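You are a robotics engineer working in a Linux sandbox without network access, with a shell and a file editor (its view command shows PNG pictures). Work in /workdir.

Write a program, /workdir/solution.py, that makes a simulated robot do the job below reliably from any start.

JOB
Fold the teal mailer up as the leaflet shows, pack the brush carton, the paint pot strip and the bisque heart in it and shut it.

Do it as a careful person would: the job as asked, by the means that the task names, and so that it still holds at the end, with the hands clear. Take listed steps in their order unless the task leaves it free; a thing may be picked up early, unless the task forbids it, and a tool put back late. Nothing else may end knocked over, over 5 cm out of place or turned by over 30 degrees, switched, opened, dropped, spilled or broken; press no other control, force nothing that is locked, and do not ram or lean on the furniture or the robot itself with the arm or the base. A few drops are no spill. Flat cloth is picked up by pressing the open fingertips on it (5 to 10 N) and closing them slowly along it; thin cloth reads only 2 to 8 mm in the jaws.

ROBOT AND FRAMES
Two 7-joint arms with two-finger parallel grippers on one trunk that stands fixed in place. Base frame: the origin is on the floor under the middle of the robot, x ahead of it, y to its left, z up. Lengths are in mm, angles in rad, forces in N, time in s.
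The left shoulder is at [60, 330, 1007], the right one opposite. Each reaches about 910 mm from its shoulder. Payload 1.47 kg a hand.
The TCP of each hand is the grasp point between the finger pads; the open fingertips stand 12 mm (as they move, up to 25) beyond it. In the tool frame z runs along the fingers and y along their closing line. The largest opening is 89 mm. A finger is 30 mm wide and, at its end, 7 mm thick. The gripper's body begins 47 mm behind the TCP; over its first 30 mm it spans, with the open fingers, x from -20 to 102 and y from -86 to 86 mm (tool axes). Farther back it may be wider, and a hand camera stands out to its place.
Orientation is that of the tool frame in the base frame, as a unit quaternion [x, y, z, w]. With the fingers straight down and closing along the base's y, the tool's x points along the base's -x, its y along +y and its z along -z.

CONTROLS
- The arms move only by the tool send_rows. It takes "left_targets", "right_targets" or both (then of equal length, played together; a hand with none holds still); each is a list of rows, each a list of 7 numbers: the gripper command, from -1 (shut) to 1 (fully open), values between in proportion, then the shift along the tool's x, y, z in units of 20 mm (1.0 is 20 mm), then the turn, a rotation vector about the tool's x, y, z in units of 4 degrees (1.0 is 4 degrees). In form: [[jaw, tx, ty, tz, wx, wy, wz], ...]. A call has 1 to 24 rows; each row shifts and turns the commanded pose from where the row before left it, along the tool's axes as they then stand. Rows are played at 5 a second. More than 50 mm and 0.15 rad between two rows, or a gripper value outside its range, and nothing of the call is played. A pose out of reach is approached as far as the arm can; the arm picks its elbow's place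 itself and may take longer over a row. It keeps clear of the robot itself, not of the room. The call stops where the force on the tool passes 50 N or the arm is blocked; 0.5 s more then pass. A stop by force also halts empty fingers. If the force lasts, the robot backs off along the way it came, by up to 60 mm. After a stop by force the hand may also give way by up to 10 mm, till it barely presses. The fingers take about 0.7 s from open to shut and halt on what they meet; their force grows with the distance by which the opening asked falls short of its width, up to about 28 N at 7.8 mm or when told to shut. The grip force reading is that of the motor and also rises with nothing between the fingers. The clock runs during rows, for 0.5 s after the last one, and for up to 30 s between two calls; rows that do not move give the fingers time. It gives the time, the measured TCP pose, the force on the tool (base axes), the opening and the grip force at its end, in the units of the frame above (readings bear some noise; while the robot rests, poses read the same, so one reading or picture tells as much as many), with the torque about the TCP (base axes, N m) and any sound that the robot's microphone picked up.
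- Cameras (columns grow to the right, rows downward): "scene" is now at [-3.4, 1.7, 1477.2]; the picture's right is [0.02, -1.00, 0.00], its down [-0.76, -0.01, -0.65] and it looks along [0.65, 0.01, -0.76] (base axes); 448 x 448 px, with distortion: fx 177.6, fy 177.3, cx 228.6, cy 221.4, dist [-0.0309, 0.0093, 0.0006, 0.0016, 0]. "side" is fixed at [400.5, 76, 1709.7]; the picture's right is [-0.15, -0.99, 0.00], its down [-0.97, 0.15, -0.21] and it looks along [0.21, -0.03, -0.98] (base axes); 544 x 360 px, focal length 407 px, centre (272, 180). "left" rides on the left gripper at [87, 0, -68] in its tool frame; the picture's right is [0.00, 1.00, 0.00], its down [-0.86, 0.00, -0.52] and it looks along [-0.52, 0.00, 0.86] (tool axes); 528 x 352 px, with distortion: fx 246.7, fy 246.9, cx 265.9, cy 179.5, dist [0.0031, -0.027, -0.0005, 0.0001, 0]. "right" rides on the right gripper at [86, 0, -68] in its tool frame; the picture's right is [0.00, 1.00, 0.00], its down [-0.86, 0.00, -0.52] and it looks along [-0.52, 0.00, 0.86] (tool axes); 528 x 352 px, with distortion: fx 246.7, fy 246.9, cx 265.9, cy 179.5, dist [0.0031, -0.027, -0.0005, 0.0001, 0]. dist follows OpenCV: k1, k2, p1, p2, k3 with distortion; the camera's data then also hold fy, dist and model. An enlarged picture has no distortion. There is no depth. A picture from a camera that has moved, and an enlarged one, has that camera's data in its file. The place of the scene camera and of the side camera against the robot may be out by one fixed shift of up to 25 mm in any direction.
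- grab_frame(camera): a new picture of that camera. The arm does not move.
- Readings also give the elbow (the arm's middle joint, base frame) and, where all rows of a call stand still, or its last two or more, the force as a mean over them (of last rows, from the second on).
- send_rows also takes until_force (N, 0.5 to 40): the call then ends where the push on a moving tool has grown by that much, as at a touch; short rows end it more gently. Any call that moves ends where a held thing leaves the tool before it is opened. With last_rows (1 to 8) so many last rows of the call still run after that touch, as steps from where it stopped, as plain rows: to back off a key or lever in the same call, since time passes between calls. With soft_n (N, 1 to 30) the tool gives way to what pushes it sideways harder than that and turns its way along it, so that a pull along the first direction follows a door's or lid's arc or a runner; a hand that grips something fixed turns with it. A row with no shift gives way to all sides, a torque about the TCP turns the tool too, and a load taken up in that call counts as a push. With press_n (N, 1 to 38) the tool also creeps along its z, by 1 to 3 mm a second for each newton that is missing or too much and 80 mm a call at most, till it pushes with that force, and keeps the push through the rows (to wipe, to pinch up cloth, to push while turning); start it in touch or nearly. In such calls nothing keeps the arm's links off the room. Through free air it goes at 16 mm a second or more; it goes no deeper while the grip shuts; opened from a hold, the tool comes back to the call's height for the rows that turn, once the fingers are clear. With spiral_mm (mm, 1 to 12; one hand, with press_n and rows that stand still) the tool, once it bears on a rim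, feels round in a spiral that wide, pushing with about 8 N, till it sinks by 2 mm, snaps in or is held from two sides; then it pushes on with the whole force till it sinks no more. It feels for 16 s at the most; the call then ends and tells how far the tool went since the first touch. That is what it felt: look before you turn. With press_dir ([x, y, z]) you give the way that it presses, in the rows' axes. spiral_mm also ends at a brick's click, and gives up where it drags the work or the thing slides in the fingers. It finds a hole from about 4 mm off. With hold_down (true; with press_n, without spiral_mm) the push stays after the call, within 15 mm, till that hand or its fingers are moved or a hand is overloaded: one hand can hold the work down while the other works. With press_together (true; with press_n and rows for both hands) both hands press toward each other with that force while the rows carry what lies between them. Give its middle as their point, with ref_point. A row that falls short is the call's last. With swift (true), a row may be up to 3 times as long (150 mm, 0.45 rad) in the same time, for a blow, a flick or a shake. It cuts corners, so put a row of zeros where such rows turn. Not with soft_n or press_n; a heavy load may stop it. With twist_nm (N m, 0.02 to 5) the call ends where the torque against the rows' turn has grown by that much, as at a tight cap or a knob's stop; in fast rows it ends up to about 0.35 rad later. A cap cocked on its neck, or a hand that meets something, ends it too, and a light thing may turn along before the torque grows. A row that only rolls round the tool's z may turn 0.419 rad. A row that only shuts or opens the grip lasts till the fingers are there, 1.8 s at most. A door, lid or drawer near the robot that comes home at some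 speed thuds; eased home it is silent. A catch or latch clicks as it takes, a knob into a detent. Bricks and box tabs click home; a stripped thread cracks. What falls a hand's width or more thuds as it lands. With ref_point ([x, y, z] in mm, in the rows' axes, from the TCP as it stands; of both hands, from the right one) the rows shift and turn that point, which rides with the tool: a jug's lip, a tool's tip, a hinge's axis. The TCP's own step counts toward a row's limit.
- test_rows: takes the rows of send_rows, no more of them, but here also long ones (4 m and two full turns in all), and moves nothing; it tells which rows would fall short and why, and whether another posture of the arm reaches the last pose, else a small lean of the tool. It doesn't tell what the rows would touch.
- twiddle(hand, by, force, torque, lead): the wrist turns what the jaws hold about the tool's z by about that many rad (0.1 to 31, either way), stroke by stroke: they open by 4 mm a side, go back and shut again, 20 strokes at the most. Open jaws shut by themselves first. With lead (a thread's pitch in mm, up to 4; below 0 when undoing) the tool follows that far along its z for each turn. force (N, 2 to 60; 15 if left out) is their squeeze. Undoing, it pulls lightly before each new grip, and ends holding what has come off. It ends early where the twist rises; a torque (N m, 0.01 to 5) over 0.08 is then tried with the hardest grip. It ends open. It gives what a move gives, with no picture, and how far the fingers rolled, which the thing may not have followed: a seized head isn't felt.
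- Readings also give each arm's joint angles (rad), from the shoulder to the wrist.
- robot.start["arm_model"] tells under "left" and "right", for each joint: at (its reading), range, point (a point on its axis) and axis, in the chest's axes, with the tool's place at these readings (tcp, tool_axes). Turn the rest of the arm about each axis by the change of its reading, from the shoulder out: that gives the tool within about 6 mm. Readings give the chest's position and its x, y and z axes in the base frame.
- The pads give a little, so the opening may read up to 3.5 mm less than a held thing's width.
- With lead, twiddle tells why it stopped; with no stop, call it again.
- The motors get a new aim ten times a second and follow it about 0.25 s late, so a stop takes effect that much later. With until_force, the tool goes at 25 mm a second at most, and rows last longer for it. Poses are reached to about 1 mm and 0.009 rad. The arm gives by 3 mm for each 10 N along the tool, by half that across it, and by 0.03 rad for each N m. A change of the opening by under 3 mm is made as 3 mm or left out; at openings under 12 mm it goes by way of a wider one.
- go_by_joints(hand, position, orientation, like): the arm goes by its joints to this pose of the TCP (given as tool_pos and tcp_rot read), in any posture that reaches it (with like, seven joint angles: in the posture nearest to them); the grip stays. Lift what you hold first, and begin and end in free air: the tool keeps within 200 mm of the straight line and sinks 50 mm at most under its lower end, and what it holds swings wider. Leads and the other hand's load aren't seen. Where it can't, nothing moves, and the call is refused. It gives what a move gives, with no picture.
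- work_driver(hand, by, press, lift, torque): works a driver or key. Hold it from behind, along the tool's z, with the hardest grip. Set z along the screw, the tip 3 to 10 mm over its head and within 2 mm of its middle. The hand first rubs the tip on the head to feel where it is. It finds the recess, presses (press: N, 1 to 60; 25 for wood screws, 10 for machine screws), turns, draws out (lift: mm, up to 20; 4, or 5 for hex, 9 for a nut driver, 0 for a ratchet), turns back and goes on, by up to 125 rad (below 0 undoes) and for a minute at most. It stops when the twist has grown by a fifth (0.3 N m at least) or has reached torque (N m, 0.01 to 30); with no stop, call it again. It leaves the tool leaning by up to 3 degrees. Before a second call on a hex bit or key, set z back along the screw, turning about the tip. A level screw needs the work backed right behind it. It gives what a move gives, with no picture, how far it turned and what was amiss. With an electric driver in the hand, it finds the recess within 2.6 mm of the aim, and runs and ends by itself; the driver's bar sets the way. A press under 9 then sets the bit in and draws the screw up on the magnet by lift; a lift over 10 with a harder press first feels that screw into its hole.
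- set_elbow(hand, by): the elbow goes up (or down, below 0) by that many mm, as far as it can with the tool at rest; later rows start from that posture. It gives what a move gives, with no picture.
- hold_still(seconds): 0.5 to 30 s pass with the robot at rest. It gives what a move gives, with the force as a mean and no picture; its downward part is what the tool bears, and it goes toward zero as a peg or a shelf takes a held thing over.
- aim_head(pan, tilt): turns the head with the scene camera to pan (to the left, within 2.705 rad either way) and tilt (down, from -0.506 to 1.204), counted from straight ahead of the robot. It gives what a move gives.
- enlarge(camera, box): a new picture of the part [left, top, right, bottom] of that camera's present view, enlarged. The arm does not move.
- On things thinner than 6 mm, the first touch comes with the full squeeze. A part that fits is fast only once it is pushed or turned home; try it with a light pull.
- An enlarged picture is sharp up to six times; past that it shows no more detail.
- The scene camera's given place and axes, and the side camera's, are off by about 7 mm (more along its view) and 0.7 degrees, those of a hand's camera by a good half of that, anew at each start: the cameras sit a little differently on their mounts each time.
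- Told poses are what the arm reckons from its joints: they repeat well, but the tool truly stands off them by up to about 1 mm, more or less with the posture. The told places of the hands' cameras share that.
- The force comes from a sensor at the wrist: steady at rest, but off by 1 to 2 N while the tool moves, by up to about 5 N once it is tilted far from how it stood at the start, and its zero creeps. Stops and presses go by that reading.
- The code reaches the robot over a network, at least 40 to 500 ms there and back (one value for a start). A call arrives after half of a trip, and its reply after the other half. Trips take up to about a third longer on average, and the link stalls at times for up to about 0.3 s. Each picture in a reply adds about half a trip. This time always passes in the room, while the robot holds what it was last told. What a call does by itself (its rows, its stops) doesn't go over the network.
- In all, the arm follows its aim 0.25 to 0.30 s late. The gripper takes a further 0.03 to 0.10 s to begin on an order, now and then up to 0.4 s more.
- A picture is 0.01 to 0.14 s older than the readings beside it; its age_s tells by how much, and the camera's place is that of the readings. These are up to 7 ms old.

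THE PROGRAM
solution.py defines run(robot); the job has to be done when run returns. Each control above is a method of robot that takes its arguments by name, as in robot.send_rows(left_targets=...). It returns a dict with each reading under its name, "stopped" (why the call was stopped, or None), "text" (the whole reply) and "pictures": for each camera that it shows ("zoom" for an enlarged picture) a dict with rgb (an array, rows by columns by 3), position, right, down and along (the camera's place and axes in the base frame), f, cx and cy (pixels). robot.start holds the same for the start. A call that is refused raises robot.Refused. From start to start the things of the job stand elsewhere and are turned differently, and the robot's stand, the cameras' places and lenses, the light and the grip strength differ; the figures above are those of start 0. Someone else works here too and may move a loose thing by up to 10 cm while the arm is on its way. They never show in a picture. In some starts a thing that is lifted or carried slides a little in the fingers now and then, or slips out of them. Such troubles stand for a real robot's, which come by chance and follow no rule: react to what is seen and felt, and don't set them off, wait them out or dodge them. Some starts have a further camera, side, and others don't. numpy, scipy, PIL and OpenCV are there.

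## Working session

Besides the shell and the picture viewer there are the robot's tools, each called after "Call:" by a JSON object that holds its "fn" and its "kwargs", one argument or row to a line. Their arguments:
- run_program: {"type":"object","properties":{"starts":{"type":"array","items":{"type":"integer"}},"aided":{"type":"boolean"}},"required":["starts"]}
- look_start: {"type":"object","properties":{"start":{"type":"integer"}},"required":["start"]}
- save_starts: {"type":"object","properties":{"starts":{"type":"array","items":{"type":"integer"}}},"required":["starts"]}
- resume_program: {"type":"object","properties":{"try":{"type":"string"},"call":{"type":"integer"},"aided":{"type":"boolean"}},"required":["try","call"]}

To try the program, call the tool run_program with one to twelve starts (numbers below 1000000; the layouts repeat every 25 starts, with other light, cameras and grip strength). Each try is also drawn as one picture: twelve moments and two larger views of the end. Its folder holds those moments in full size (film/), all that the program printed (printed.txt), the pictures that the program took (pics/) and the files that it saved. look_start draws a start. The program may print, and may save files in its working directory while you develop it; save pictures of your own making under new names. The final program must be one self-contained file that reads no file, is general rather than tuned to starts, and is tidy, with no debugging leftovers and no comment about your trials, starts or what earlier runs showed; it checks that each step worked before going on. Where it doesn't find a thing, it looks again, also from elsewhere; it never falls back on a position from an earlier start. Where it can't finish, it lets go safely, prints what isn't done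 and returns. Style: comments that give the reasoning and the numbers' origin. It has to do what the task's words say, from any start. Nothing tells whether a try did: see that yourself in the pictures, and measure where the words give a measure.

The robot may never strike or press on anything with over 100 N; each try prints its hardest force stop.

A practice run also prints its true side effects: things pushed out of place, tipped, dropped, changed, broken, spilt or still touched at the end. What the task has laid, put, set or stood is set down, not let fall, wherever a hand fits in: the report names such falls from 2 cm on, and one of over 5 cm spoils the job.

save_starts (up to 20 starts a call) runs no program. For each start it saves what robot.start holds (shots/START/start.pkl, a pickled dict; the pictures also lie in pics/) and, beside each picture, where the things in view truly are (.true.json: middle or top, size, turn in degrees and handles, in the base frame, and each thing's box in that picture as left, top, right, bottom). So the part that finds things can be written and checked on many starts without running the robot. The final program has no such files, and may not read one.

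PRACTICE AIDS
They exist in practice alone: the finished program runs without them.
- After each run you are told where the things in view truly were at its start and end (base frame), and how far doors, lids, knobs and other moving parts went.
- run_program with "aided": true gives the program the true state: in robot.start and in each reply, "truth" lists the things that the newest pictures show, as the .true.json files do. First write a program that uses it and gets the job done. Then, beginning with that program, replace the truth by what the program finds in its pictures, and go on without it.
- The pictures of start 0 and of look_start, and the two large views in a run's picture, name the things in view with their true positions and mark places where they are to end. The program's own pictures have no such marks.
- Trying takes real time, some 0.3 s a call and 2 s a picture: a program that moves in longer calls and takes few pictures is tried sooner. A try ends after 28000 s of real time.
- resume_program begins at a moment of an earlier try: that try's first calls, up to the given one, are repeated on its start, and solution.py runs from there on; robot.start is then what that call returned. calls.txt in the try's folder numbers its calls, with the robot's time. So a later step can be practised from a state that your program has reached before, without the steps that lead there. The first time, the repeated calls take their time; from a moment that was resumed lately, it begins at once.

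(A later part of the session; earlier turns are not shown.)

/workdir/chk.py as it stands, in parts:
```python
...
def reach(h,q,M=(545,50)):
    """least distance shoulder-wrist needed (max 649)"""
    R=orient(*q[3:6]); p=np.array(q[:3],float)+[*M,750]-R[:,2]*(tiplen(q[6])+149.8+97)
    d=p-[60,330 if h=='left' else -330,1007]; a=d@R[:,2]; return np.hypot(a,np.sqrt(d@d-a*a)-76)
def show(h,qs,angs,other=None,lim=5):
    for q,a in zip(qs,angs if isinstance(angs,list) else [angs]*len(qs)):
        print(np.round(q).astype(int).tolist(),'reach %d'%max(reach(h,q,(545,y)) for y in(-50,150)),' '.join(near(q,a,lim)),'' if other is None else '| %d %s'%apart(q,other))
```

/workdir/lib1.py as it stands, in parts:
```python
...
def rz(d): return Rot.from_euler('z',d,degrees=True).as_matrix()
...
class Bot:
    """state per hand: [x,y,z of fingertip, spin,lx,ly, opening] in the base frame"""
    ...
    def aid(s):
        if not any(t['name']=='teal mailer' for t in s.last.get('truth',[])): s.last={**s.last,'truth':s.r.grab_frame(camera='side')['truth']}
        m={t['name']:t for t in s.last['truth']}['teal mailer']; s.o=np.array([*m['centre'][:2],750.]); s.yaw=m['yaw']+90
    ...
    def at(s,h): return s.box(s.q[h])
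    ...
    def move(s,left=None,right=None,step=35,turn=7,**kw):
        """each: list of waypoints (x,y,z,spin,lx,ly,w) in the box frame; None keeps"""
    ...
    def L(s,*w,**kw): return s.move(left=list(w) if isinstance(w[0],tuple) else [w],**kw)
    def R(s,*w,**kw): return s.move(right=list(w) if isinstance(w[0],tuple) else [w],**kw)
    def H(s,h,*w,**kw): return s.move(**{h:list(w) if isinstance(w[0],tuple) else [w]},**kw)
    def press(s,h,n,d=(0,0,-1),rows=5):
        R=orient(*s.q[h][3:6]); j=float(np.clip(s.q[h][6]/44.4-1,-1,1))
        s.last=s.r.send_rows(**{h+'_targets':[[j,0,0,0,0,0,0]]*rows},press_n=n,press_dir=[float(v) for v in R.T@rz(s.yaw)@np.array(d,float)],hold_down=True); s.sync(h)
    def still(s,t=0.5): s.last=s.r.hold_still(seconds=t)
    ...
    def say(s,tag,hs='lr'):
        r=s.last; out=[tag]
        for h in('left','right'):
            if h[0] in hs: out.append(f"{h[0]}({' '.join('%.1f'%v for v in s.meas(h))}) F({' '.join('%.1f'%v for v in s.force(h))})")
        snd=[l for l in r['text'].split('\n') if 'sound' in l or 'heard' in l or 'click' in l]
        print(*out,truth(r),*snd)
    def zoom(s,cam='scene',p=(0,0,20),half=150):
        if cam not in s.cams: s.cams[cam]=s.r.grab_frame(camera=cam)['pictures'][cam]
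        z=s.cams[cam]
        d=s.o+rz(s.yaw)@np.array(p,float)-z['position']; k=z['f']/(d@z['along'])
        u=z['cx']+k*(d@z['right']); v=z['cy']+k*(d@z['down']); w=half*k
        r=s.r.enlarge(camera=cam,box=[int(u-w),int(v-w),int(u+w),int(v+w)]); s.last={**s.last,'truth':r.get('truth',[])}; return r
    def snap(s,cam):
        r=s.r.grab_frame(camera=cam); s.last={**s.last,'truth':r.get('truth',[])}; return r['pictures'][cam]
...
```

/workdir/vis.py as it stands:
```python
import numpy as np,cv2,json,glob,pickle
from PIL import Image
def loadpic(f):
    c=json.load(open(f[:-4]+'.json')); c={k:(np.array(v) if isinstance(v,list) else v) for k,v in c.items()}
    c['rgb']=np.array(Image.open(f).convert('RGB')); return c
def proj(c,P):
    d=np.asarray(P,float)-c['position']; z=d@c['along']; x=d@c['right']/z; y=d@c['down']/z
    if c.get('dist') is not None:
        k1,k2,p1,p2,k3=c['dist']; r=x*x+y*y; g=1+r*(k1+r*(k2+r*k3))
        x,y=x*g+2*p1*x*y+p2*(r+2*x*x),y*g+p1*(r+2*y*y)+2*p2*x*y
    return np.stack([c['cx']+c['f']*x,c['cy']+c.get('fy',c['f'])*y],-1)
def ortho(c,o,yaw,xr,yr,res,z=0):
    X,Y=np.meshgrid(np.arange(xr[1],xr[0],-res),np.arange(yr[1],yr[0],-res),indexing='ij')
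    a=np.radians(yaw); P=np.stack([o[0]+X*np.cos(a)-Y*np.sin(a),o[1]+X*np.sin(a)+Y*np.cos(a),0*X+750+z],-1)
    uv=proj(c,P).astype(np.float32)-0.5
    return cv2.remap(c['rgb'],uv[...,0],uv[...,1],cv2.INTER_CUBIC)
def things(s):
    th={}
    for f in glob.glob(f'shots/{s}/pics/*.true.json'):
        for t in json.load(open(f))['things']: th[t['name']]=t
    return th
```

View /workdir/v/a.png

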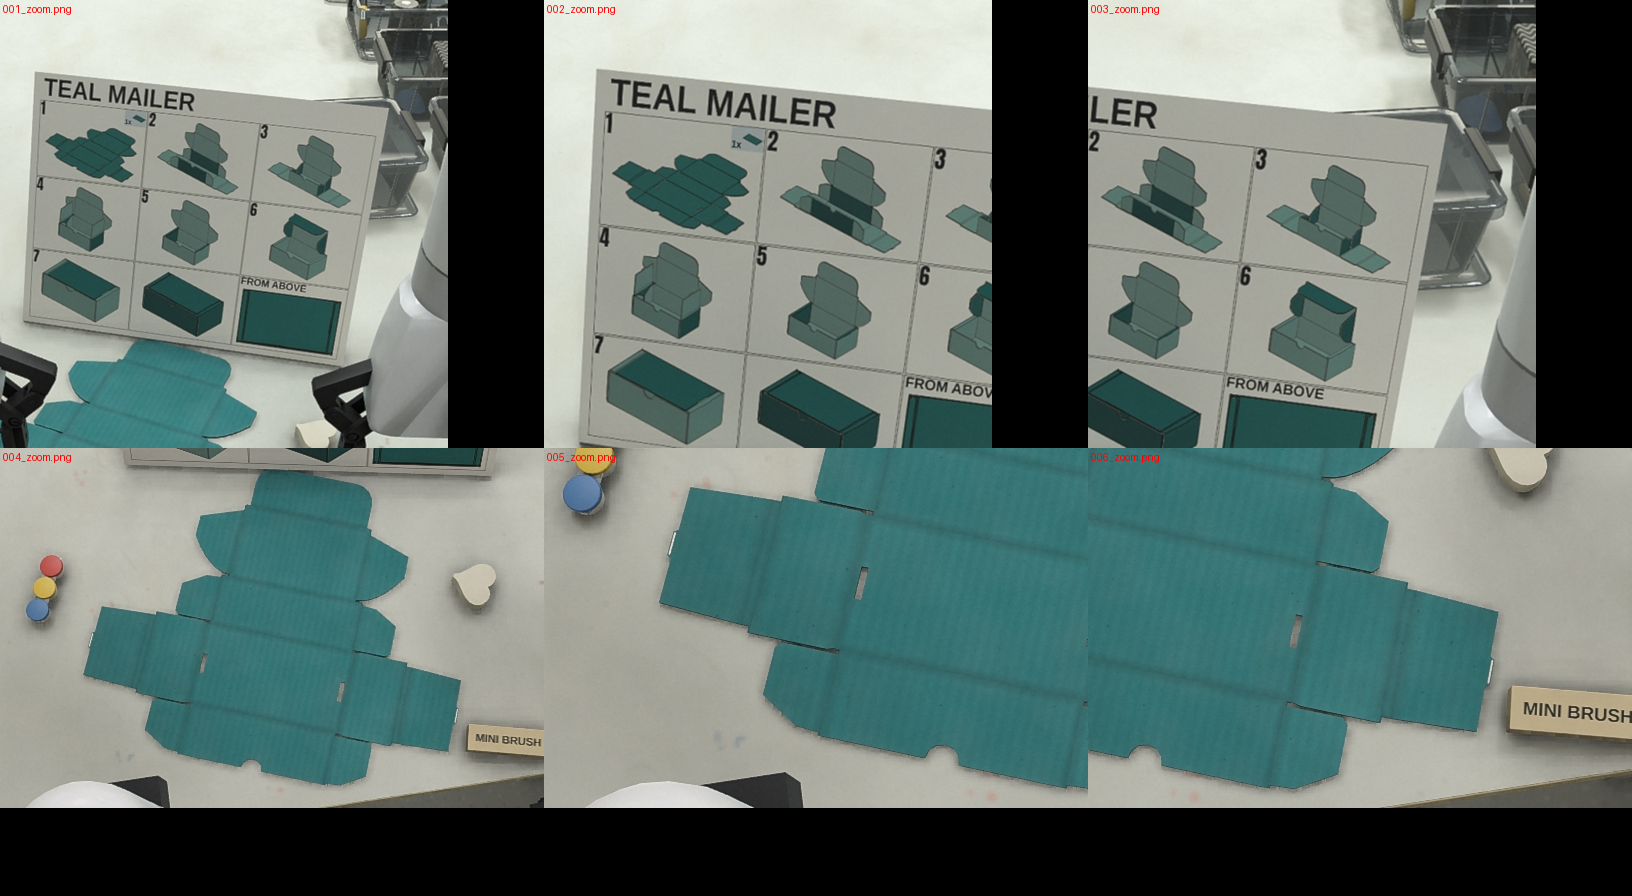

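View /workdir/v/side0.png

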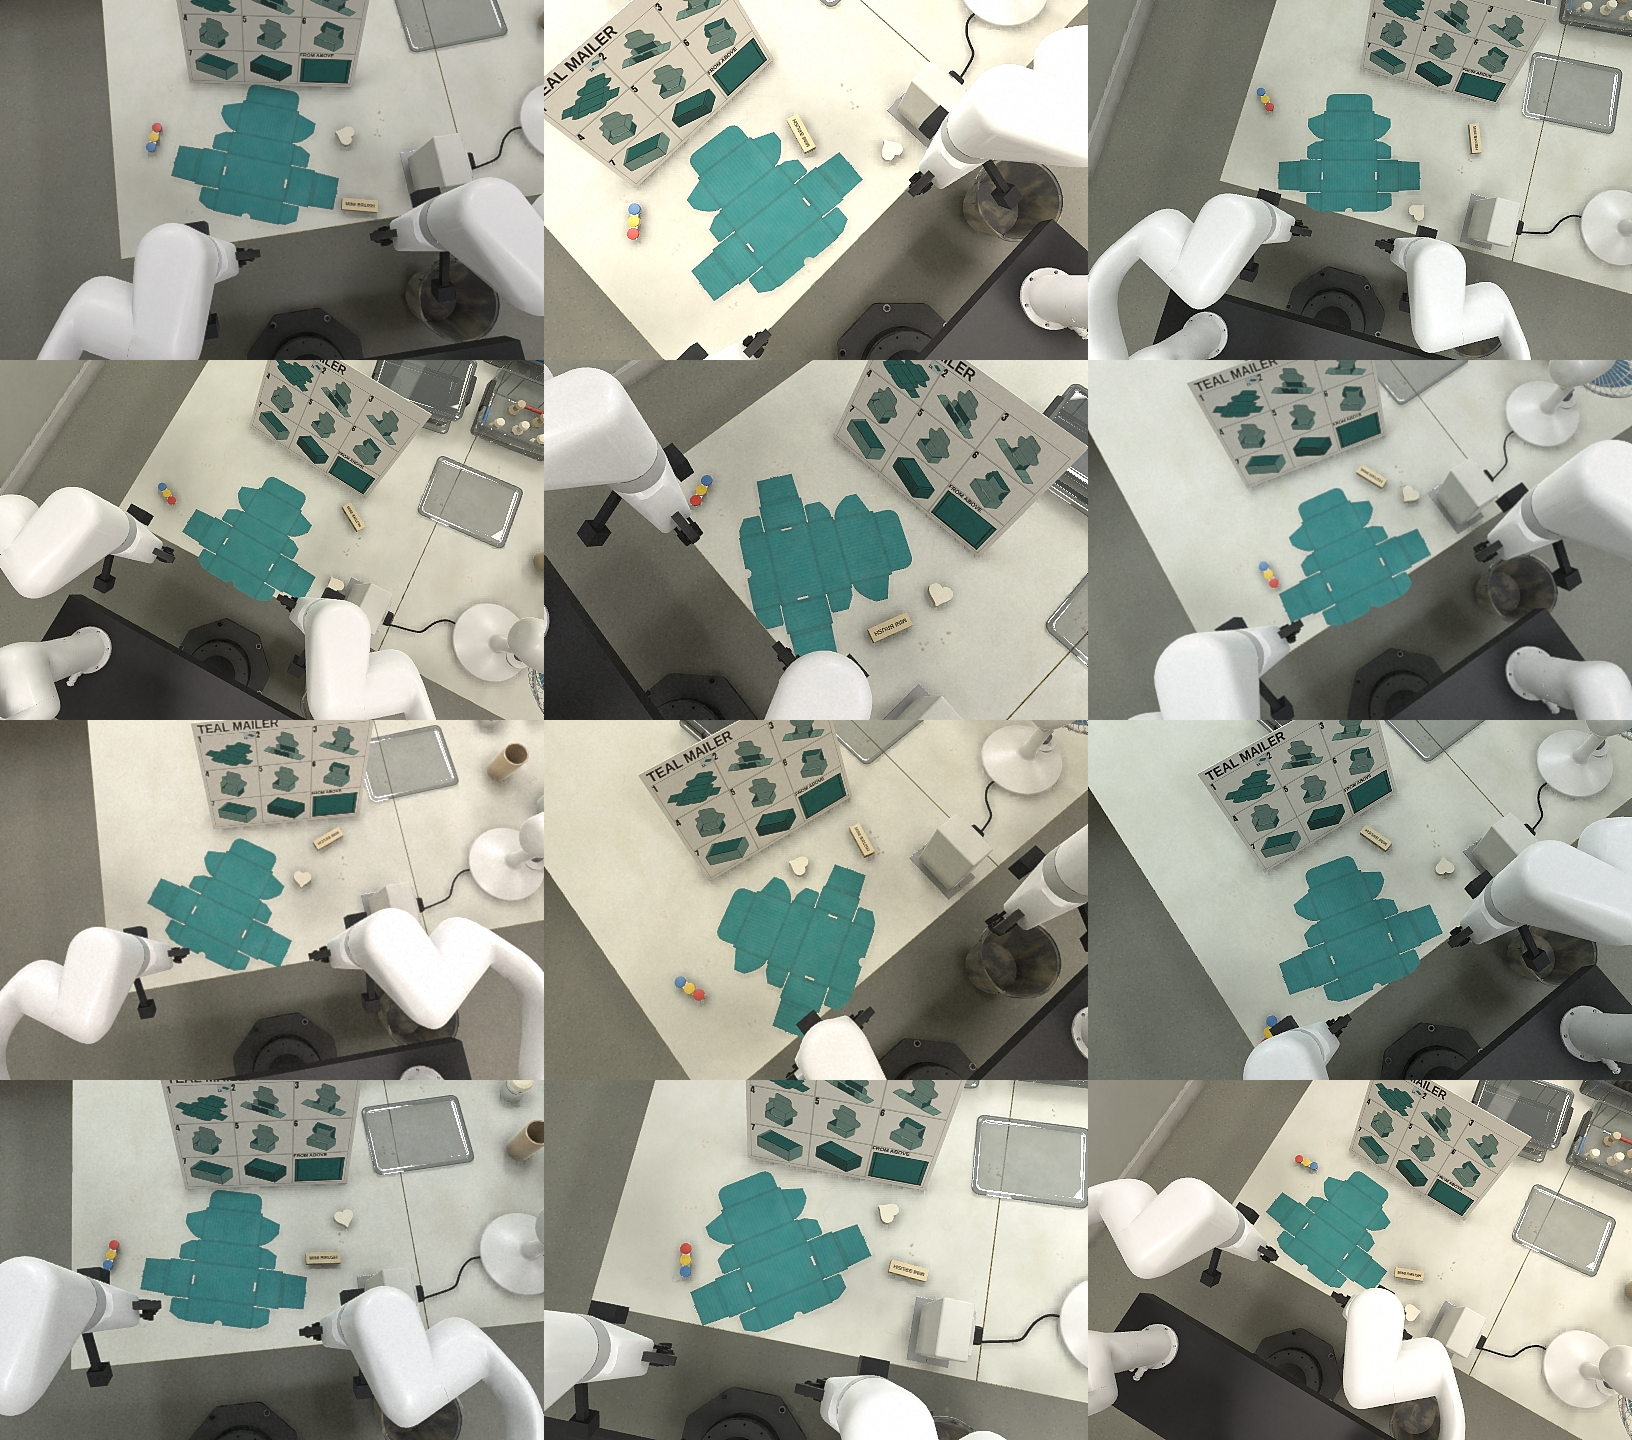

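```bash
cd /workdir; cat > t1.py <<'E'
from vis import *; from chk import *; from lib1 import az
for s in range(25):
    th=things(s); m=th['teal mailer']; o=np.array(m['centre'][:2]); yaw=m['yaw']+90
    pl=[t for n,t in th.items() if 'plug' in n]
    pc=pl[0].get('centre',pl[0].get('top')) if pl else [0,0]
    out=[]
    for h,g in(('left',1),('right',-1)):
        p=o+(rz(yaw)@[106,112*g,0])[:2]; d=np.array([60,330*g])-p; d/=np.linalg.norm(d)
        for lean in range(0,40,2):
            if reach(h,(*p,0,0,*(d*lean),0),(0,0))<635: break
        out.append(f'{h} {p.round()} lean {lean}')
    it=' '.join(f"{n[:5]}({t['centre'][0]-pc[0]+80:.0f},{t['centre'][1]-pc[1]-470:.0f})" for n,t in th.items() if n in('brush carton','paint pot strip','bisque heart'))
    print(s,'edge',pc[0]-80,'yc',pc[1]+470,'M(%d,%d)'%(o[0]-pc[0]+80,o[1]-pc[1]-470),round(yaw),*out,it)
E
python3 t1.py
```

```text
0 edge 485.0 yc 98.0 M(143,-19) -21 left [767. 146.] lean 6 right [687. -64.] lean 0 brush(35,-257) paint(279,214) bisqu(214,-253)
1 edge 435.0 yc -2.0 M(136,-34) -6 left [688.  64.] lean 0 right [ 665. -158.] lean 0 brush(243,-208) paint(355,178) bisqu(82,-320)
2 edge 485.0 yc 98.0 M(107,-34) 15 left [665. 200.] lean 0 right [723. -17.] lean 6 brush(305,-354) paint(256,260) bisqu(62,-248)
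3 edge 435.0 yc 148.0 M(70,-88) -2 left [615. 168.] lean 0 right [607. -56.] lean 0 brush(309,-310) paint(116,209) bisqu(107,-346)
4 edge 435.0 yc 98.0 M(129,-42) -28 left [710. 105.] lean 0 right [605. -93.] lean 0 brush(181,-270) paint(82,214) bisqu(298,-292)
5 edge 435.0 yc -2.0 M(69,-96) -7 left [623.   0.] lean 0 right [ 596. -222.] lean 0 brush(272,-279) paint(190,94) bisqu(169,-333)
6 edge 435.0 yc 98.0 M(141,15) -35 left [727. 144.] lean 0 right [599. -40.] lean 0 brush(321,-324) paint(98,219) bisqu(216,-229)
7 edge 485.0 yc 98.0 M(116,-75) 30 left [637. 173.] lean 0 right [749. -21.] lean 10 brush(257,-321) paint(227,212) bisqu(304,-157)
8 edge -80 yc 470 M(618,-490) -15 left [669.  61.] lean 0 right [ 611. -156.] lean 0 brush(829,-692) paint(588,-199) bisqu(662,-787)
9 edge 435.0 yc -2.0 M(165,-54) -13 left [728.  29.] lean 6 right [ 678. -189.] lean 0 brush(202,-305) paint(262,217) bisqu(297,-371)
10 edge 435.0 yc -2.0 M(141,-80) 34 left [601.  70.] lean 0 right [ 727. -116.] lean 0 brush(201,-355) paint(129,134) bisqu(326,-285)
11 edge 435.0 yc 48.0 M(131,11) -8 left [687. 155.] lean 0 right [655. -67.] lean 0 brush(164,-254) paint(316,187) bisqu(72,-316)
12 edge 435.0 yc 48.0 M(142,8) -3 left [689. 162.] lean 0 right [677. -61.] lean 0 brush(303,-225) paint(282,188) bisqu(210,-329)
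13 edge 435.0 yc 48.0 M(129,-55) -22 left [704.  57.] lean 0 right [ 620. -151.] lean 0 brush(260,-331) paint(114,212) bisqu(144,-284)
14 edge 435.0 yc 48.0 M(166,-15) 25 left [650. 179.] lean 0 right [744. -24.] lean 10 brush(266,-330) paint(198,249) bisqu(138,-247)
15 edge 435.0 yc 98.0 M(170,13) 12 left [685. 243.] lean 0 right [732.  23.] lean 12 brush(159,-300) paint(66,240) bisqu(337,-281)
16 edge 435.0 yc 148.0 M(124,-86) 24 left [610. 207.] lean 0 right [701.   3.] lean 4 brush(334,-223) paint(337,229) bisqu(76,-267)
17 edge 435.0 yc 98.0 M(102,-18) -32 left [686. 119.] lean 0 right [568. -71.] lean 0 brush(266,-297) paint(99,184) bisqu(66,-303)
18 edge 435.0 yc -52.0 M(157,-66) -20 left [730. -49.] lean 14 right [ 653. -259.] lean 0 brush(282,-304) paint(254,272) bisqu(187,-276)
19 edge 485.0 yc -2.0 M(104,-38) -1 left [697.  70.] lean 0 right [ 693. -154.] lean 0 brush(190,-281) paint(92,244) bisqu(346,-278)
20 edge 485.0 yc 98.0 M(102,-11) -34 left [738. 121.] lean 0 right [612. -65.] lean 0 brush(264,-332) paint(320,237) bisqu(145,-280)
21 edge 435.0 yc 48.0 M(143,-31) -31 left [727.  58.] lean 2 right [ 611. -134.] lean 0 brush(341,-309) paint(331,230) bisqu(146,-223)
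22 edge 435.0 yc 148.0 M(166,59) 246 left [660.  65.] lean 0 right [456. 156.] lean 0 brush(286,-233) paint(133,257) bisqu(103,-308)
23 edge 435.0 yc -2.0 M(144,-6) -2 left [689. 100.] lean 0 right [ 681. -124.] lean 0 brush(273,-320) paint(229,230) bisqu(113,-322)
24 edge -80 yc 470 M(665,-370) -21 left [724. 167.] lean 0 right [644. -43.] lean 0 brush(728,-590) paint(914,-239) bisqu(640,-664)
```

```bash
cd /workdir; cat > t1.py <<'E'
from chk import *
show('left',[(106.5,y,0,450,0,0,0) for y in (112,114,116)]+[(x,y,0,360,0,0,0) for x,y in((107,114),(107,117))],{},lim=8)
E
python3 t1.py
cat > steps.py <<'E'
def cage(B,edge,yt=None):
    B.aid(); o0,y0=B.o.copy(),B.yaw
    B.move(left=(106.5,114,120,450,0,0,0),right=(106.5,-114,120,-90,0,0,0),turn=8)
    B.move(left=(_,_,8),right=(_,_,8))
    for h in('left','right'):
        B.H(h,_,_,-4,until_force=2,step=2); B.say('touch',h[0])
    zl,zr=B.at('left')[2],B.at('right')[2]
    o1=np.array([edge+60+2,o0[1] if yt is None else yt,750.])
    n=int(max(abs(y0)/5,np.linalg.norm(o1-o0)/15))+1
    W={'left':[],'right':[]}
    for k in np.arange(1,n+1)/n:
        for h,g,sp,z in(('left',1,450,zl),('right',-1,-90,zr)):
            p=rz(-y0)@(k*(o1-o0))+rz(-k*y0)@[106.5,114*g,z+0.5]
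            W[h].append((*p,sp-k*y0))
    B.move(**W); B.say('dragged')
    B.move(left=(_,_,60),right=(_,_,60)); B.aid(); B.say('up'); print(B.o,B.yaw)
E
cat lib1.py steps.py > solution.py; cat >> solution.py <<'E'
def run(robot):
    B=Bot(robot); cage(B,435)
    B.move(left=(130,150,60,360,0,30),right=(-107,-25,40,0,0,0),turn=8)
    B.R(_,_,8); B.L(125,150,12,360,0,45)
    for z in (2,0,-2,-4,-6,-8):
        B.R(_,_,z,step=2); B.still(); B.say(f'z{z}','r')
    B.zoom('scene',(50,0,20),220); B.snap('left'); B.snap('right')
E
```

```text
[106, 112, 0, 450, 0, 0, 0] reach 573 pad-lbe:2 pad-lw:2 pad-table:0 back-lbe:6 back-lw:6 
[106, 114, 0, 450, 0, 0, 0] reach 572 pad-lbe:3 pad-lw:3 pad-table:0 back-lbe:6 back-lw:7 
[106, 116, 0, 450, 0, 0, 0] reach 571 pad-lbe:4 pad-lw:4 pad-table:0 back-lbe:6 back-lw:7 
[107, 114, 0, 360, 0, 0, 0] reach 573 pad-lbe:1 pad-lw:2 pad-table:0 back-lbe:7 back-lw:7 
[107, 117, 0, 360, 0, 0, 0] reach 571 pad-lbe:2 pad-lw:5 pad-table:0 back-lbe:7 back-lw:7 
```

Call:
{"fn": "run_program", "kwargs": {
  "starts": [12],
  "aided": true
}}

```text
start 12: the program ran to its end; ended at 34 s after 25 calls; force stops 0; side effects: kit box front is still touched; picture: runs/013_start12/film.png
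truly, at the start (base frame, mm): teal mailer middle [577.0, 56.0, 751.0], turned -93.0 degrees; brush carton middle [738.0, -177.0, 758.0], turned 134.0 degrees; teal mailer inside top [581.0, 56.0, 753.0], turned -93.0 degrees; paint pot strip middle [717.0, 236.0, 758.0], turned -71.0 degrees; bisque heart middle [645.0, -281.0, 758.0], turned 4.0 degrees; teal mailer left front ear middle [511.0, 159.0, 751.0], turned to -0.0 degrees (shut 90.0, open 0.0); teal mailer front wall middle [504.0, 60.0, 751.0], turned to 0.0 degrees (shut 90.0, open 0.0); teal mailer right front ear middle [499.0, -39.0, 751.0], turned to -0.0 degrees (shut 90.0, open 0.0); teal mailer right inner wall middle [568.0, -119.0, 751.0], turned to -0.0 degrees (shut 90.0, open 0.0); teal mailer left outer wall middle [584.0, 168.0, 751.0], turned to -0.0 degrees (shut 90.0, open 0.0); teal mailer left wall top middle [585.0, 200.0, 751.0], turned to -0.0 degrees (shut 90.0, open 0.0); teal mailer right wall top middle [569.0, -88.0, 751.0], turned to -0.0 degrees (shut 90.0, open 0.0); teal mailer left inner wall middle [587.0, 231.0, 751.0], turned to -0.0 degrees (shut 90.0, open 0.0); teal mailer right outer wall middle [571.0, -56.0, 751.0], turned to -0.0 degrees (shut 90.0, open 0.0); drying fan plug middle [515.0, -422.0, 865.0], turned 0.0 degrees; teal mailer left back ear middle [655.0, 151.0, 751.0], turned to 0.0 degrees (shut 90.0, open 0.0)
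truly, at the end (base frame, mm): teal mailer middle [521.0, 56.0, 752.0], turned -90.0 degrees; brush carton middle [738.0, -177.0, 758.0], turned 134.0 degrees; teal mailer inside top [525.0, 56.0, 754.0], turned -90.0 degrees; paint pot strip middle [717.0, 236.0, 758.0], turned -71.0 degrees; bisque heart middle [645.0, -281.0, 758.0], turned 4.0 degrees; teal mailer front wall middle [448.0, 56.0, 752.0], turned to -1.3 degrees (shut 90.0, open 0.0); teal mailer left lid wing middle [668.0, 147.0, 752.0], turned to 0.1 degrees (shut 90.0, open 0.0); teal mailer right front ear middle [448.0, -43.0, 752.0], turned to 0.3 degrees (shut 90.0, open 0.0); teal mailer left back ear middle [595.0, 154.0, 752.0], turned to -0.0 degrees (shut 90.0, open 0.0); teal mailer left inner wall middle [523.0, 230.0, 752.0], turned to 0.0 degrees (shut 90.0, open 0.0); teal mailer left wall top middle [523.0, 199.0, 752.0], turned to 0.0 degrees (shut 90.0, open 0.0); teal mailer left front ear middle [450.0, 156.0, 752.0], turned to 0.0 degrees (shut 90.0, open 0.0); teal mailer left outer wall middle [522.0, 168.0, 752.0], turned to 0.0 degrees (shut 90.0, open 0.0); teal mailer right outer wall middle [520.0, -56.0, 752.0], turned to 0.0 degrees (shut 90.0, open 0.0); teal mailer right wall top middle [520.0, -88.0, 752.0], turned to 0.0 degrees (shut 90.0, open 0.0); teal mailer lid middle [668.0, 54.0, 752.0], turned to 0.0 degrees (shut 90.0, open 0.0)
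truly, parts that move: teal mailer left front ear turns from 90 (shut) to 0 (open) degrees: -0 at the start, -0 to -0 on the way, 0 at the end; teal mailer front wall turns from 90 (shut) to 0 (open) degrees: 0 at the start, -1.3 to 0 on the way, -1.3 at the end; teal mailer right front ear turns from 90 (shut) to 0 (open) degrees: -0 at the start, -0 to 0.3 on the way, 0.3 at the end; teal mailer right inner wall turns from 90 (shut) to 0 (open) degrees: -0 at the start, -0 to -0 on the way, 0 at the end; teal mailer left outer wall turns from 90 (shut) to 0 (open) degrees: -0 at the start, -0 to -0 on the way, 0 at the end; teal mailer left wall top turns from 90 (shut) to 0 (open) degrees: -0 at the start, -0 to -0 on the way, 0 at the end; teal mailer right wall top turns from 90 (shut) to 0 (open) degrees: -0 at the start, -0 to -0 on the way, 0 at the end; teal mailer left inner wall turns from 90 (shut) to 0 (open) degrees: -0 at the start, -0 to -0 on the way, 0 at the end
touch l(106.0 114.2 -0.2) F(0.3 0.3 0.7) M[577, 56, 751] -3 t0 
touch r(106.6 -114.5 0.4) F(0.3 0.3 -0.2) M[577, 56, 751] -3 t0 
dragged l(22.1 114.6 2.7) F(2.6 0.1 5.4) r(33.6 -112.2 3.2) F(1.8 0.7 5.1) M[522, 55, 752] 0 t0 
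up l(83.3 114.4 60.4) F(0.2 -0.1 0.2) r(82.6 -112.3 59.8) F(0.1 0.3 -0.1) M[521, 55, 752] 0 t0 
[521.  55. 750.] 0.0
z2 r(-106.9 -24.5 3.3) F(0.6 0.2 1.1) M[521, 55, 752] 0 t0 
z0 r(-106.9 -24.4 3.2) F(-1.2 -0.9 4.8) M[521, 55, 752] 0 t0 
z-2 r(-106.7 -24.3 3.1) F(-2.8 -1.9 9.3) M[521, 55, 752] 0 t0 
SHORT right 7.2 [1.663, 0.649, -0.92, 2.058, 0.735, 0.796, 0.3] []
z-4 r(-106.4 -24.1 3.1) F(-4.4 -3.1 13.7) M[521, 55, 752] 0 t0 F=-0
SHORT right 9.1 [1.663, 0.648, -0.918, 2.059, 0.737, 0.792, 0.298] []
z-6 r(-106.4 -24.0 3.0) F(-6.4 -3.4 18.0) M[521, 56, 752] 0 t0 F=-1
SHORT right 11.0 [1.663, 0.648, -0.918, 2.059, 0.737, 0.791, 0.298] []
z-8 r(-106.5 -24.0 2.9) F(-8.4 -4.8 22.6) M[521, 56, 752] 0 t0 F=-1
```

View /workdir/runs/013_start12/film.png

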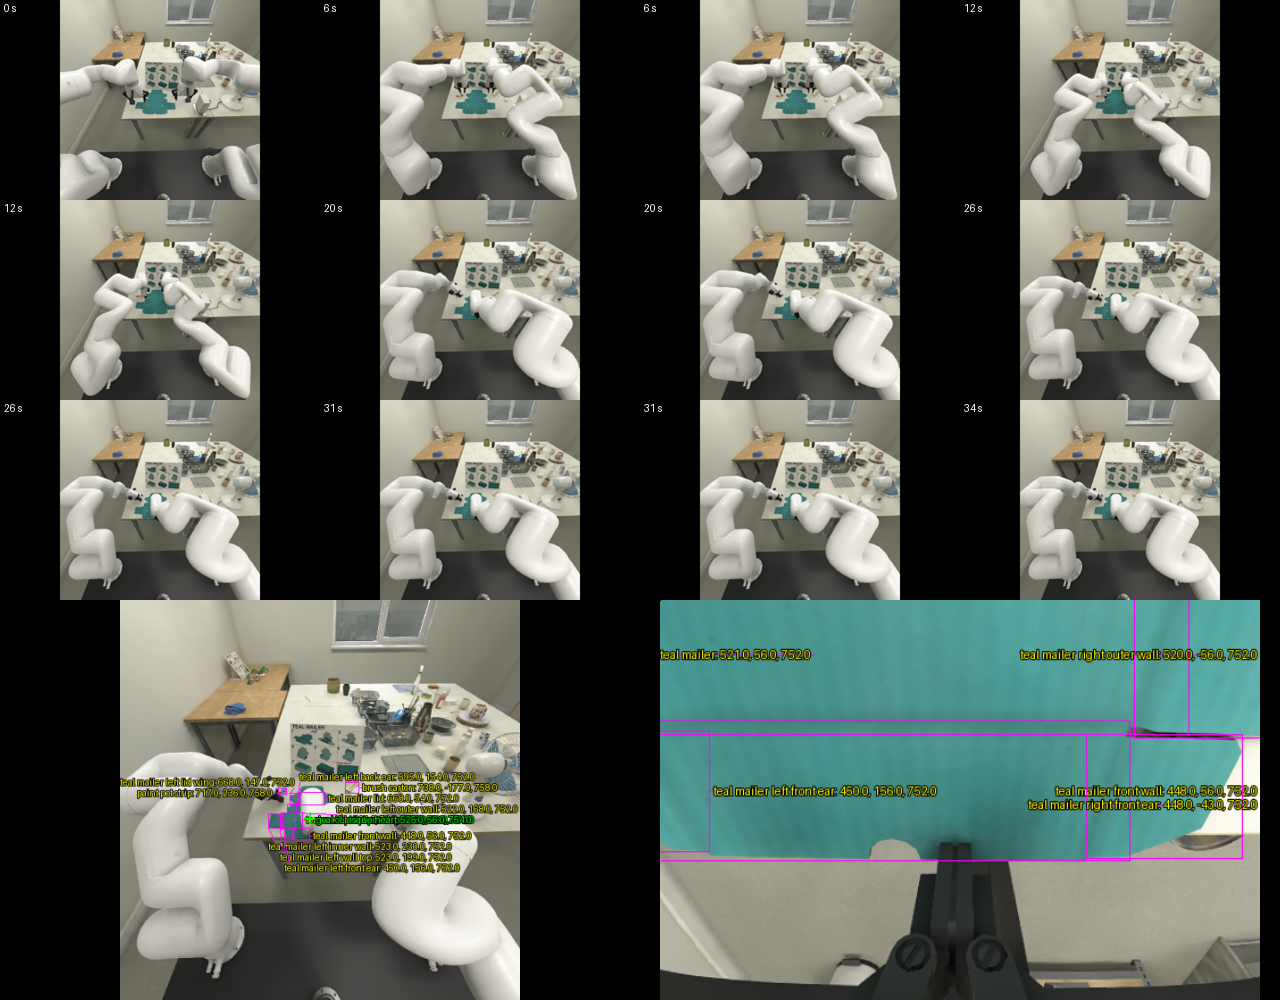

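```bash
cd /workdir; ls runs/013_start12/pics; cat > t1.py <<'E'
from vis import *
c=loadpic(sorted(glob.glob('runs/013_start12/pics/*right.png'))[-1])
im=ortho(c,(0,0),0,(380,500),(-120,120),0.25)
for x in range(380,500,10): cv2.line(im,(900,int((500-x)*4)),(959,int((500-x)*4)),(255,0,0),1); cv2.putText(im,str(x),(870,int((500-x)*4)),0,0.4,(255,0,0))
Image.fromarray(im).save('v/a.png')
E
python3 t1.py
```

```text
000_left.json
000_left.png
000_right.json
000_right.png
000_scene.json
000_scene.png
000_side.json
000_side.png
028_zoom.json
028_zoom.png
029_left.json
029_left.png
030_right.json
030_right.png
```

View /workdir/v/a.png

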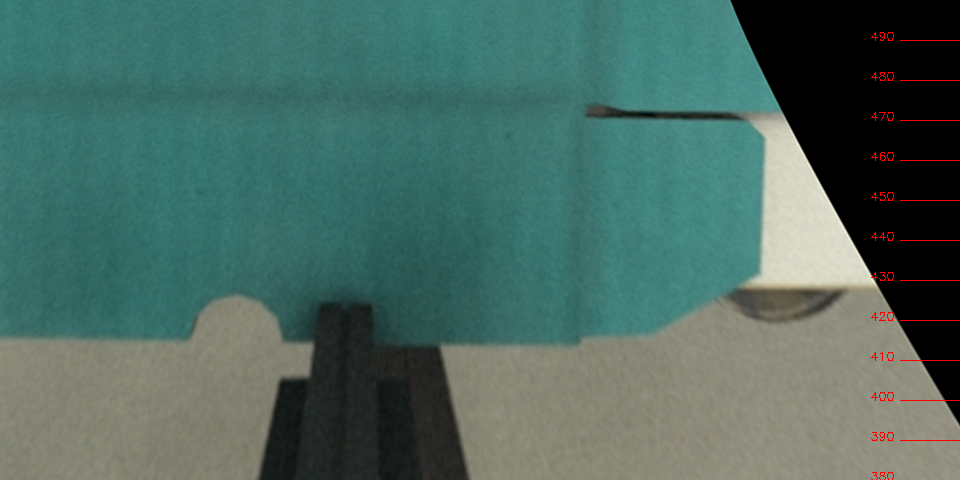

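```bash
cd /workdir; sed -i 's/z+0.5\]/z-0.5]/; s/B.move(\*\*W); B.say/B.move(**W,step=4,turn=1.5); B.say/' steps.py
cat lib1.py steps.py > solution.py; cat >> solution.py <<'E'
def run(robot):
    B=Bot(robot); cage(B,430)
    B.move(left=(130,150,60,360,0,30),right=(-107,-25,40,0,0,0),turn=8)
    B.R(_,_,8); B.L(125,150,12,360,0,45)
    for z in (2,0,-2,-4,-6,-8):
        B.R(_,_,z,step=2); B.still(); B.say(f'z{z}','r')
    B.zoom('scene',(50,0,20),220); B.snap('left'); B.snap('right')
E
```

```text
(no output)
```

Call:
{"fn": "run_program", "kwargs": {
  "starts": [12],
  "aided": true
}}

```text
start 12: the program ran to its end; ended at 38 s after 25 calls; force stops 0; side effects: kit box front is still touched; picture: runs/014_start12/film.png
truly, at the start (base frame, mm): teal mailer middle [577.0, 56.0, 751.0], turned -93.0 degrees; brush carton middle [738.0, -177.0, 758.0], turned 134.0 degrees; teal mailer inside top [581.0, 56.0, 753.0], turned -93.0 degrees; paint pot strip middle [717.0, 236.0, 758.0], turned -71.0 degrees; bisque heart middle [645.0, -281.0, 758.0], turned 4.0 degrees; teal mailer left front ear middle [511.0, 159.0, 751.0], turned to -0.0 degrees (shut 90.0, open 0.0); teal mailer front wall middle [504.0, 60.0, 751.0], turned to 0.0 degrees (shut 90.0, open 0.0); teal mailer right front ear middle [499.0, -39.0, 751.0], turned to -0.0 degrees (shut 90.0, open 0.0); teal mailer right inner wall middle [568.0, -119.0, 751.0], turned to -0.0 degrees (shut 90.0, open 0.0); teal mailer left outer wall middle [584.0, 168.0, 751.0], turned to -0.0 degrees (shut 90.0, open 0.0); teal mailer left wall top middle [585.0, 200.0, 751.0], turned to -0.0 degrees (shut 90.0, open 0.0); teal mailer right wall top middle [569.0, -88.0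, 751.0], turned to -0.0 degrees (shut 90.0, open 0.0); teal mailer left inner wall middle [587.0, 231.0, 751.0], turned to -0.0 degrees (shut 90.0, open 0.0); teal mailer right outer wall middle [571.0, -56.0, 751.0], turned to -0.0 degrees (shut 90.0, open 0.0); drying fan plug middle [515.0, -422.0, 865.0], turned 0.0 degrees; teal mailer left back ear middle [655.0, 151.0, 751.0], turned to 0.0 degrees (shut 90.0, open 0.0)
truly, at the end (base frame, mm): teal mailer middle [489.0, 56.0, 772.0], turned -91.0 degrees; brush carton middle [738.0, -177.0, 758.0], turned 134.0 degrees; teal mailer inside top [492.0, 56.0, 775.0], turned -91.0 degrees; paint pot strip middle [790.0, 257.0, 758.0], turned -46.0 degrees; bisque heart middle [645.0, -281.0, 758.0], turned 4.0 degrees; teal mailer front wall middle [419.0, 57.0, 747.0], turned to -1.9 degrees (shut 90.0, open 0.0); teal mailer left lid wing middle [628.0, 146.0, 820.0], turned to 0.0 degrees (shut 90.0, open 0.0); teal mailer right front ear middle [419.0, -42.0, 747.0], turned to 0.0 degrees (shut 90.0, open 0.0); teal mailer left back ear middle [558.0, 155.0, 796.0], turned to 0.0 degrees (shut 90.0, open 0.0); teal mailer left front ear middle [422.0, 157.0, 748.0], turned to 0.0 degrees (shut 90.0, open 0.0); teal mailer left inner wall middle [491.0, 231.0, 773.0], turned to -0.0 degrees (shut 90.0, open 0.0); teal mailer left wall top middle [491.0, 200.0, 773.0], turned to -0.0 degrees (shut 90.0, open 0.0); teal mailer right outer wall middle [487.0, -56.0, 772.0], turned to -0.0 degrees (shut 90.0, open 0.0); teal mailer left outer wall middle [490.0, 168.0, 773.0], turned to -0.0 degrees (shut 90.0, open 0.0); teal mailer right wall top middle [487.0, -88.0, 771.0], turned to -0.0 degrees (shut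 90.0, open 0.0); teal mailer lid middle [627.0, 54.0, 820.0], turned to 0.0 degrees (shut 90.0, open 0.0)
truly, parts that move: teal mailer left front ear turns from 90 (shut) to 0 (open) degrees: -0 at the start, -0 to -0 on the way, 0 at the end; teal mailer front wall turns from 90 (shut) to 0 (open) degrees: 0 at the start, -1.9 to 0 on the way, -1.9 at the end; teal mailer right front ear turns from 90 (shut) to 0 (open) degrees: -0 at the start, -0 to -0 on the way, 0 at the end; teal mailer right inner wall turns from 90 (shut) to 0 (open) degrees: -0 at the start, -0 to -0 on the way, -0 at the end; teal mailer left outer wall turns from 90 (shut) to 0 (open) degrees: -0 at the start, -0 to -0 on the way, -0 at the end; teal mailer left wall top turns from 90 (shut) to 0 (open) degrees: -0 at the start, -0 to -0 on the way, -0 at the end; teal mailer right wall top turns from 90 (shut) to 0 (open) degrees: -0 at the start, -0 to -0 on the way, -0 at the end; teal mailer left inner wall turns from 90 (shut) to 0 (open) degrees: -0 at the start, -0 to -0 on the way, -0 at the end
touch l(106.0 114.2 -0.2) F(0.3 0.3 0.7) M[577, 56, 751] -3 t0 
touch r(106.6 -114.5 0.4) F(0.3 0.3 -0.2) M[577, 56, 751] -3 t0 
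dragged l(16.3 114.7 -0.1) F(1.6 -0.1 2.0) r(26.8 -112.3 0.4) F(0.2 0.2 -0.1) M[494, 56, 752] -1 t0 
up l(103.7 114.9 59.9) F(0.2 0.1 0.0) r(106.8 -111.9 60.1) F(-0.2 0.3 -0.4) M[493, 56, 752] -1 t0 
[493.  56. 750.] -1.0
z2 r(-107.1 -24.4 1.6) F(-0.1 0.5 1.3) M[493, 56, 753] -1 t1 F=-2
z0 r(-107.3 -24.2 0.0) F(-0.3 0.5 1.2) M[493, 56, 756] -1 t4 F=-2
z-2 r(-107.2 -24.4 -2.2) F(0.1 0.5 1.1) M[492, 56, 761] -1 t9 F=-2
z-4 r(-107.3 -24.1 -3.9) F(-0.0 0.2 1.3) M[491, 56, 764] -1 t11 F=-2
z-6 r(-107.2 -24.2 -5.7) F(0.2 0.3 1.2) M[490, 56, 768] -1 t15 F=-2
z-8 r(-107.0 -24.3 -7.9) F(0.6 0.3 1.1) M[489, 56, 772] -1 t19 F=-2
```

```bash
cd /workdir
cat >> steps.py <<'E'
def back(B):
    B.move(left=(115,170,60,360,0,30),right=(-107,-25,40,180,0,0),turn=8)
    B.R(_,_,6); B.R(_,_,-6,step=2); B.L(105,150,12,360,0,45); B.L(105,105,5); B.say('under')
    B.R(_,_,8,step=3); B.say('rest')
    B.R((_,_,45),(-15,0,45,180,-45,-10)); B.R(_,_,25); B.R(_,_,0,until_force=8,step=3); B.say('hold'); B.press('right',18); B.say('pressed')
    for w in[(100,95,18),(93,84,26,360,5),(83,74,31,360,15),(72,69,35,360,20,40),(62,48,46,360,20,35),(47,38,45,360,10,25),(33,33,39,360,0,20)]:
        B.L(*w,step=5,turn=3); B.snap('right'); B.say(str(w[:3]))
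E
cat lib1.py steps.py > solution.py; cat >> solution.py <<'E'
def run(robot):
    B=Bot(robot); cage(B,430); back(B)
    B.zoom('scene',(50,0,20),220); B.snap('left'); B.snap('right')
E
```

```text
(no output)
```

Call:
{"fn": "run_program", "kwargs": {
  "starts": [12],
  "aided": true
}}

```text
start 12: the program ran to its end; ended at 54 s after 35 calls; force stops 0; side effects: kit box is still touched; picture: runs/015_start12/film.png
truly, at the start (base frame, mm): teal mailer middle [577.0, 56.0, 751.0], turned -93.0 degrees; brush carton middle [738.0, -177.0, 758.0], turned 134.0 degrees; teal mailer inside top [581.0, 56.0, 753.0], turned -93.0 degrees; paint pot strip middle [717.0, 236.0, 758.0], turned -71.0 degrees; bisque heart middle [645.0, -281.0, 758.0], turned 4.0 degrees; teal mailer left front ear middle [511.0, 159.0, 751.0], turned to -0.0 degrees (shut 90.0, open 0.0); teal mailer front wall middle [504.0, 60.0, 751.0], turned to 0.0 degrees (shut 90.0, open 0.0); teal mailer right front ear middle [499.0, -39.0, 751.0], turned to -0.0 degrees (shut 90.0, open 0.0); teal mailer right inner wall middle [568.0, -119.0, 751.0], turned to -0.0 degrees (shut 90.0, open 0.0); teal mailer left outer wall middle [584.0, 168.0, 751.0], turned to -0.0 degrees (shut 90.0, open 0.0); teal mailer left wall top middle [585.0, 200.0, 751.0], turned to -0.0 degrees (shut 90.0, open 0.0); teal mailer right wall top middle [569.0, -88.0, 751.0], turned to -0.0 degrees (shut 90.0, open 0.0); teal mailer left inner wall middle [587.0, 231.0, 751.0], turned to -0.0 degrees (shut 90.0, open 0.0); teal mailer right outer wall middle [571.0, -56.0, 751.0], turned to -0.0 degrees (shut 90.0, open 0.0); drying fan plug middle [515.0, -422.0, 865.0],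 turned 0.0 degrees; teal mailer left back ear middle [655.0, 151.0, 751.0], turned to 0.0 degrees (shut 90.0, open 0.0)
truly, at the end (base frame, mm): teal mailer middle [491.0, 52.0, 751.0], turned -92.0 degrees; brush carton middle [738.0, -177.0, 758.0], turned 134.0 degrees; teal mailer inside top [495.0, 52.0, 753.0], turned -92.0 degrees; paint pot strip middle [717.0, 236.0, 758.0], turned -71.0 degrees; bisque heart middle [645.0, -281.0, 758.0], turned 4.0 degrees; teal mailer front wall middle [417.0, 54.0, 752.0], turned to 1.4 degrees (shut 90.0, open 0.0); teal mailer left back ear middle [566.0, 140.0, 769.0], turned to 60.6 degrees (shut 90.0, open 0.0); teal mailer back wall middle [565.0, 50.0, 752.0], turned to 0.9 degrees (shut 90.0, open 0.0); teal mailer left outer wall middle [494.0, 164.0, 752.0], turned to 0.2 degrees (shut 90.0, open 0.0); teal mailer right front ear middle [416.0, -45.0, 753.0], turned to 1.4 degrees (shut 90.0, open 0.0); teal mailer left front ear middle [421.0, 154.0, 752.0], turned to 0.0 degrees (shut 90.0, open 0.0); teal mailer right outer wall middle [488.0, -60.0, 752.0], turned to 0.8 degrees (shut 90.0, open 0.0); teal mailer left wall top middle [495.0, 196.0, 752.0], turned to -0.0 degrees (shut 90.0, open 0.0); teal mailer lid middle [637.0, 48.0, 753.0], turned to 0.3 degrees (shut 90.0, open 0.0); teal mailer left lid wing middle [640.0, 140.0, 753.0], turned to -0.9 degrees (shut 90.0, open 0.0); teal mailer right back ear middle [560.0, -49.0, 752.0], turned to 0.0 degrees (shut 90.0, open 0.0)
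truly, parts that move: teal mailer left front ear turns from 90 (shut) to 0 (open) degrees: -0 at the start, -0 to -0 on the way, 0 at the end; teal mailer front wall turns from 90 (shut) to 0 (open) degrees: 0 at the start, -1.9 to 1.4 on the way, 1.4 at the end; teal mailer right front ear turns from 90 (shut) to 0 (open) degrees: -0 at the start, -0 to 1.4 on the way, 1.4 at the end; teal mailer right inner wall turns from 90 (shut) to 0 (open) degrees: -0 at the start, -0 to -0 on the way, -0 at the end; teal mailer left outer wall turns from 90 (shut) to 0 (open) degrees: -0 at the start, -0 to 0.2 on the way, 0.2 at the end; teal mailer left wall top turns from 90 (shut) to 0 (open) degrees: -0 at the start, -0 to -0 on the way, -0 at the end; teal mailer right wall top turns from 90 (shut) to 0 (open) degrees: -0 at the start, -0 to -0 on the way, -0 at the end; teal mailer left inner wall turns from 90 (shut) to 0 (open) degrees: -0 at the start, -0 to -0 on the way, -0 at the end
touch l(106.0 114.2 -0.2) F(0.3 0.3 0.7) M[577, 56, 751] -3 t0 
touch r(106.6 -114.5 0.4) F(0.3 0.3 -0.2) M[577, 56, 751] -3 t0 
dragged l(16.5 114.6 -0.1) F(1.6 0.2 2.1) r(26.8 -113.1 0.4) F(0.1 0.3 -0.2) M[494, 57, 752] -1 t0 
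up l(107.2 114.2 60.4) F(0.2 0.1 0.0) r(106.6 -112.3 59.8) F(-0.2 0.3 -0.4) M[492, 55, 752] 0 t0 
[492.  55. 750.] 0.0
under l(105.6 105.8 4.5) F(0.2 0.1 -0.3) r(-107.0 -24.5 -5.6) F(0.2 0.1 1.4) M[490, 55, 768] 0 t15 F=-2
rest l(105.1 105.1 5.2) F(0.2 -0.1 -0.3) r(-107.1 -25.2 7.8) F(0.2 0.4 -0.5) M[489, 53, 757] 0 t3 F=-2 rfe=1 lbe=1 ro=1
hold l(105.1 105.4 4.6) F(0.8 0.2 -0.8) r(-14.8 0.2 15.0) F(-0.6 -0.5 3.1) M[489, 54, 754] 0 t3 F=1 B=3 rfe=1 lbe=7 ro=1 lw=1
pressed l(104.7 105.2 4.0) F(0.7 0.3 -2.1) r(-14.5 0.1 13.2) F(-3.4 -2.8 14.8) M[489, 54, 751] 0 t0 F=1 B=7 rfe=1 lbe=12 ro=1 lw=3
(100, 95, 18) l(103.5 100.5 17.8) F(3.7 5.9 -2.3) r(-13.4 -0.2 13.6) F(-2.3 -3.2 17.7) M[490, 53, 752] -1 t0 F=1 B=14 rfe=1 lbe=31 ro=1 lw=12
(93, 84, 26) l(93.0 83.7 25.9) F(0.7 0.9 -0.6) r(-12.8 -0.8 13.3) F(-1.7 -3.8 18.0) M[491, 52, 751] -2 t0 F=1 B=4 rfe=1 lbe=80 ro=1 lw=-1
(83, 74, 31) l(83.5 74.2 30.7) F(0.7 1.0 0.0) r(-12.8 -0.7 13.3) F(-1.5 -3.6 17.9) M[491, 52, 751] -2 t0 F=1 B=3 rfe=1 lbe=100 ro=1 lw=-1
(72, 69, 35) l(72.3 69.1 34.4) F(0.5 0.7 0.2) r(-12.8 -0.7 13.3) F(-1.1 -3.3 17.8) M[491, 52, 751] -2 t0 F=1 B=2 rfe=1 lbe=112 ro=1 lw=-1
(62, 48, 46) l(61.9 48.1 45.0) F(0.0 0.1 -0.1) r(-12.8 -0.7 13.3) F(-1.1 -3.2 17.6) M[491, 52, 751] -2 t0 F=1 B=1 rfe=1 lbe=61 ro=1 lw=-1
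(47, 38, 45) l(47.4 38.0 44.5) F(0.4 0.0 0.0) r(-12.8 -0.6 13.3) F(-0.8 -2.9 17.4) M[491, 52, 751] -2 t0 F=1 B=1 rfe=1 lbe=61 ro=1 lw=-1
(33, 33, 39) l(34.1 32.8 37.6) F(0.0 0.1 0.2) r(-12.8 -0.5 13.3) F(-1.1 -3.4 17.7) M[491, 52, 751] -2 t0 F=1 B=1 rfe=1 lbe=61 ro=1 lw=-1
```

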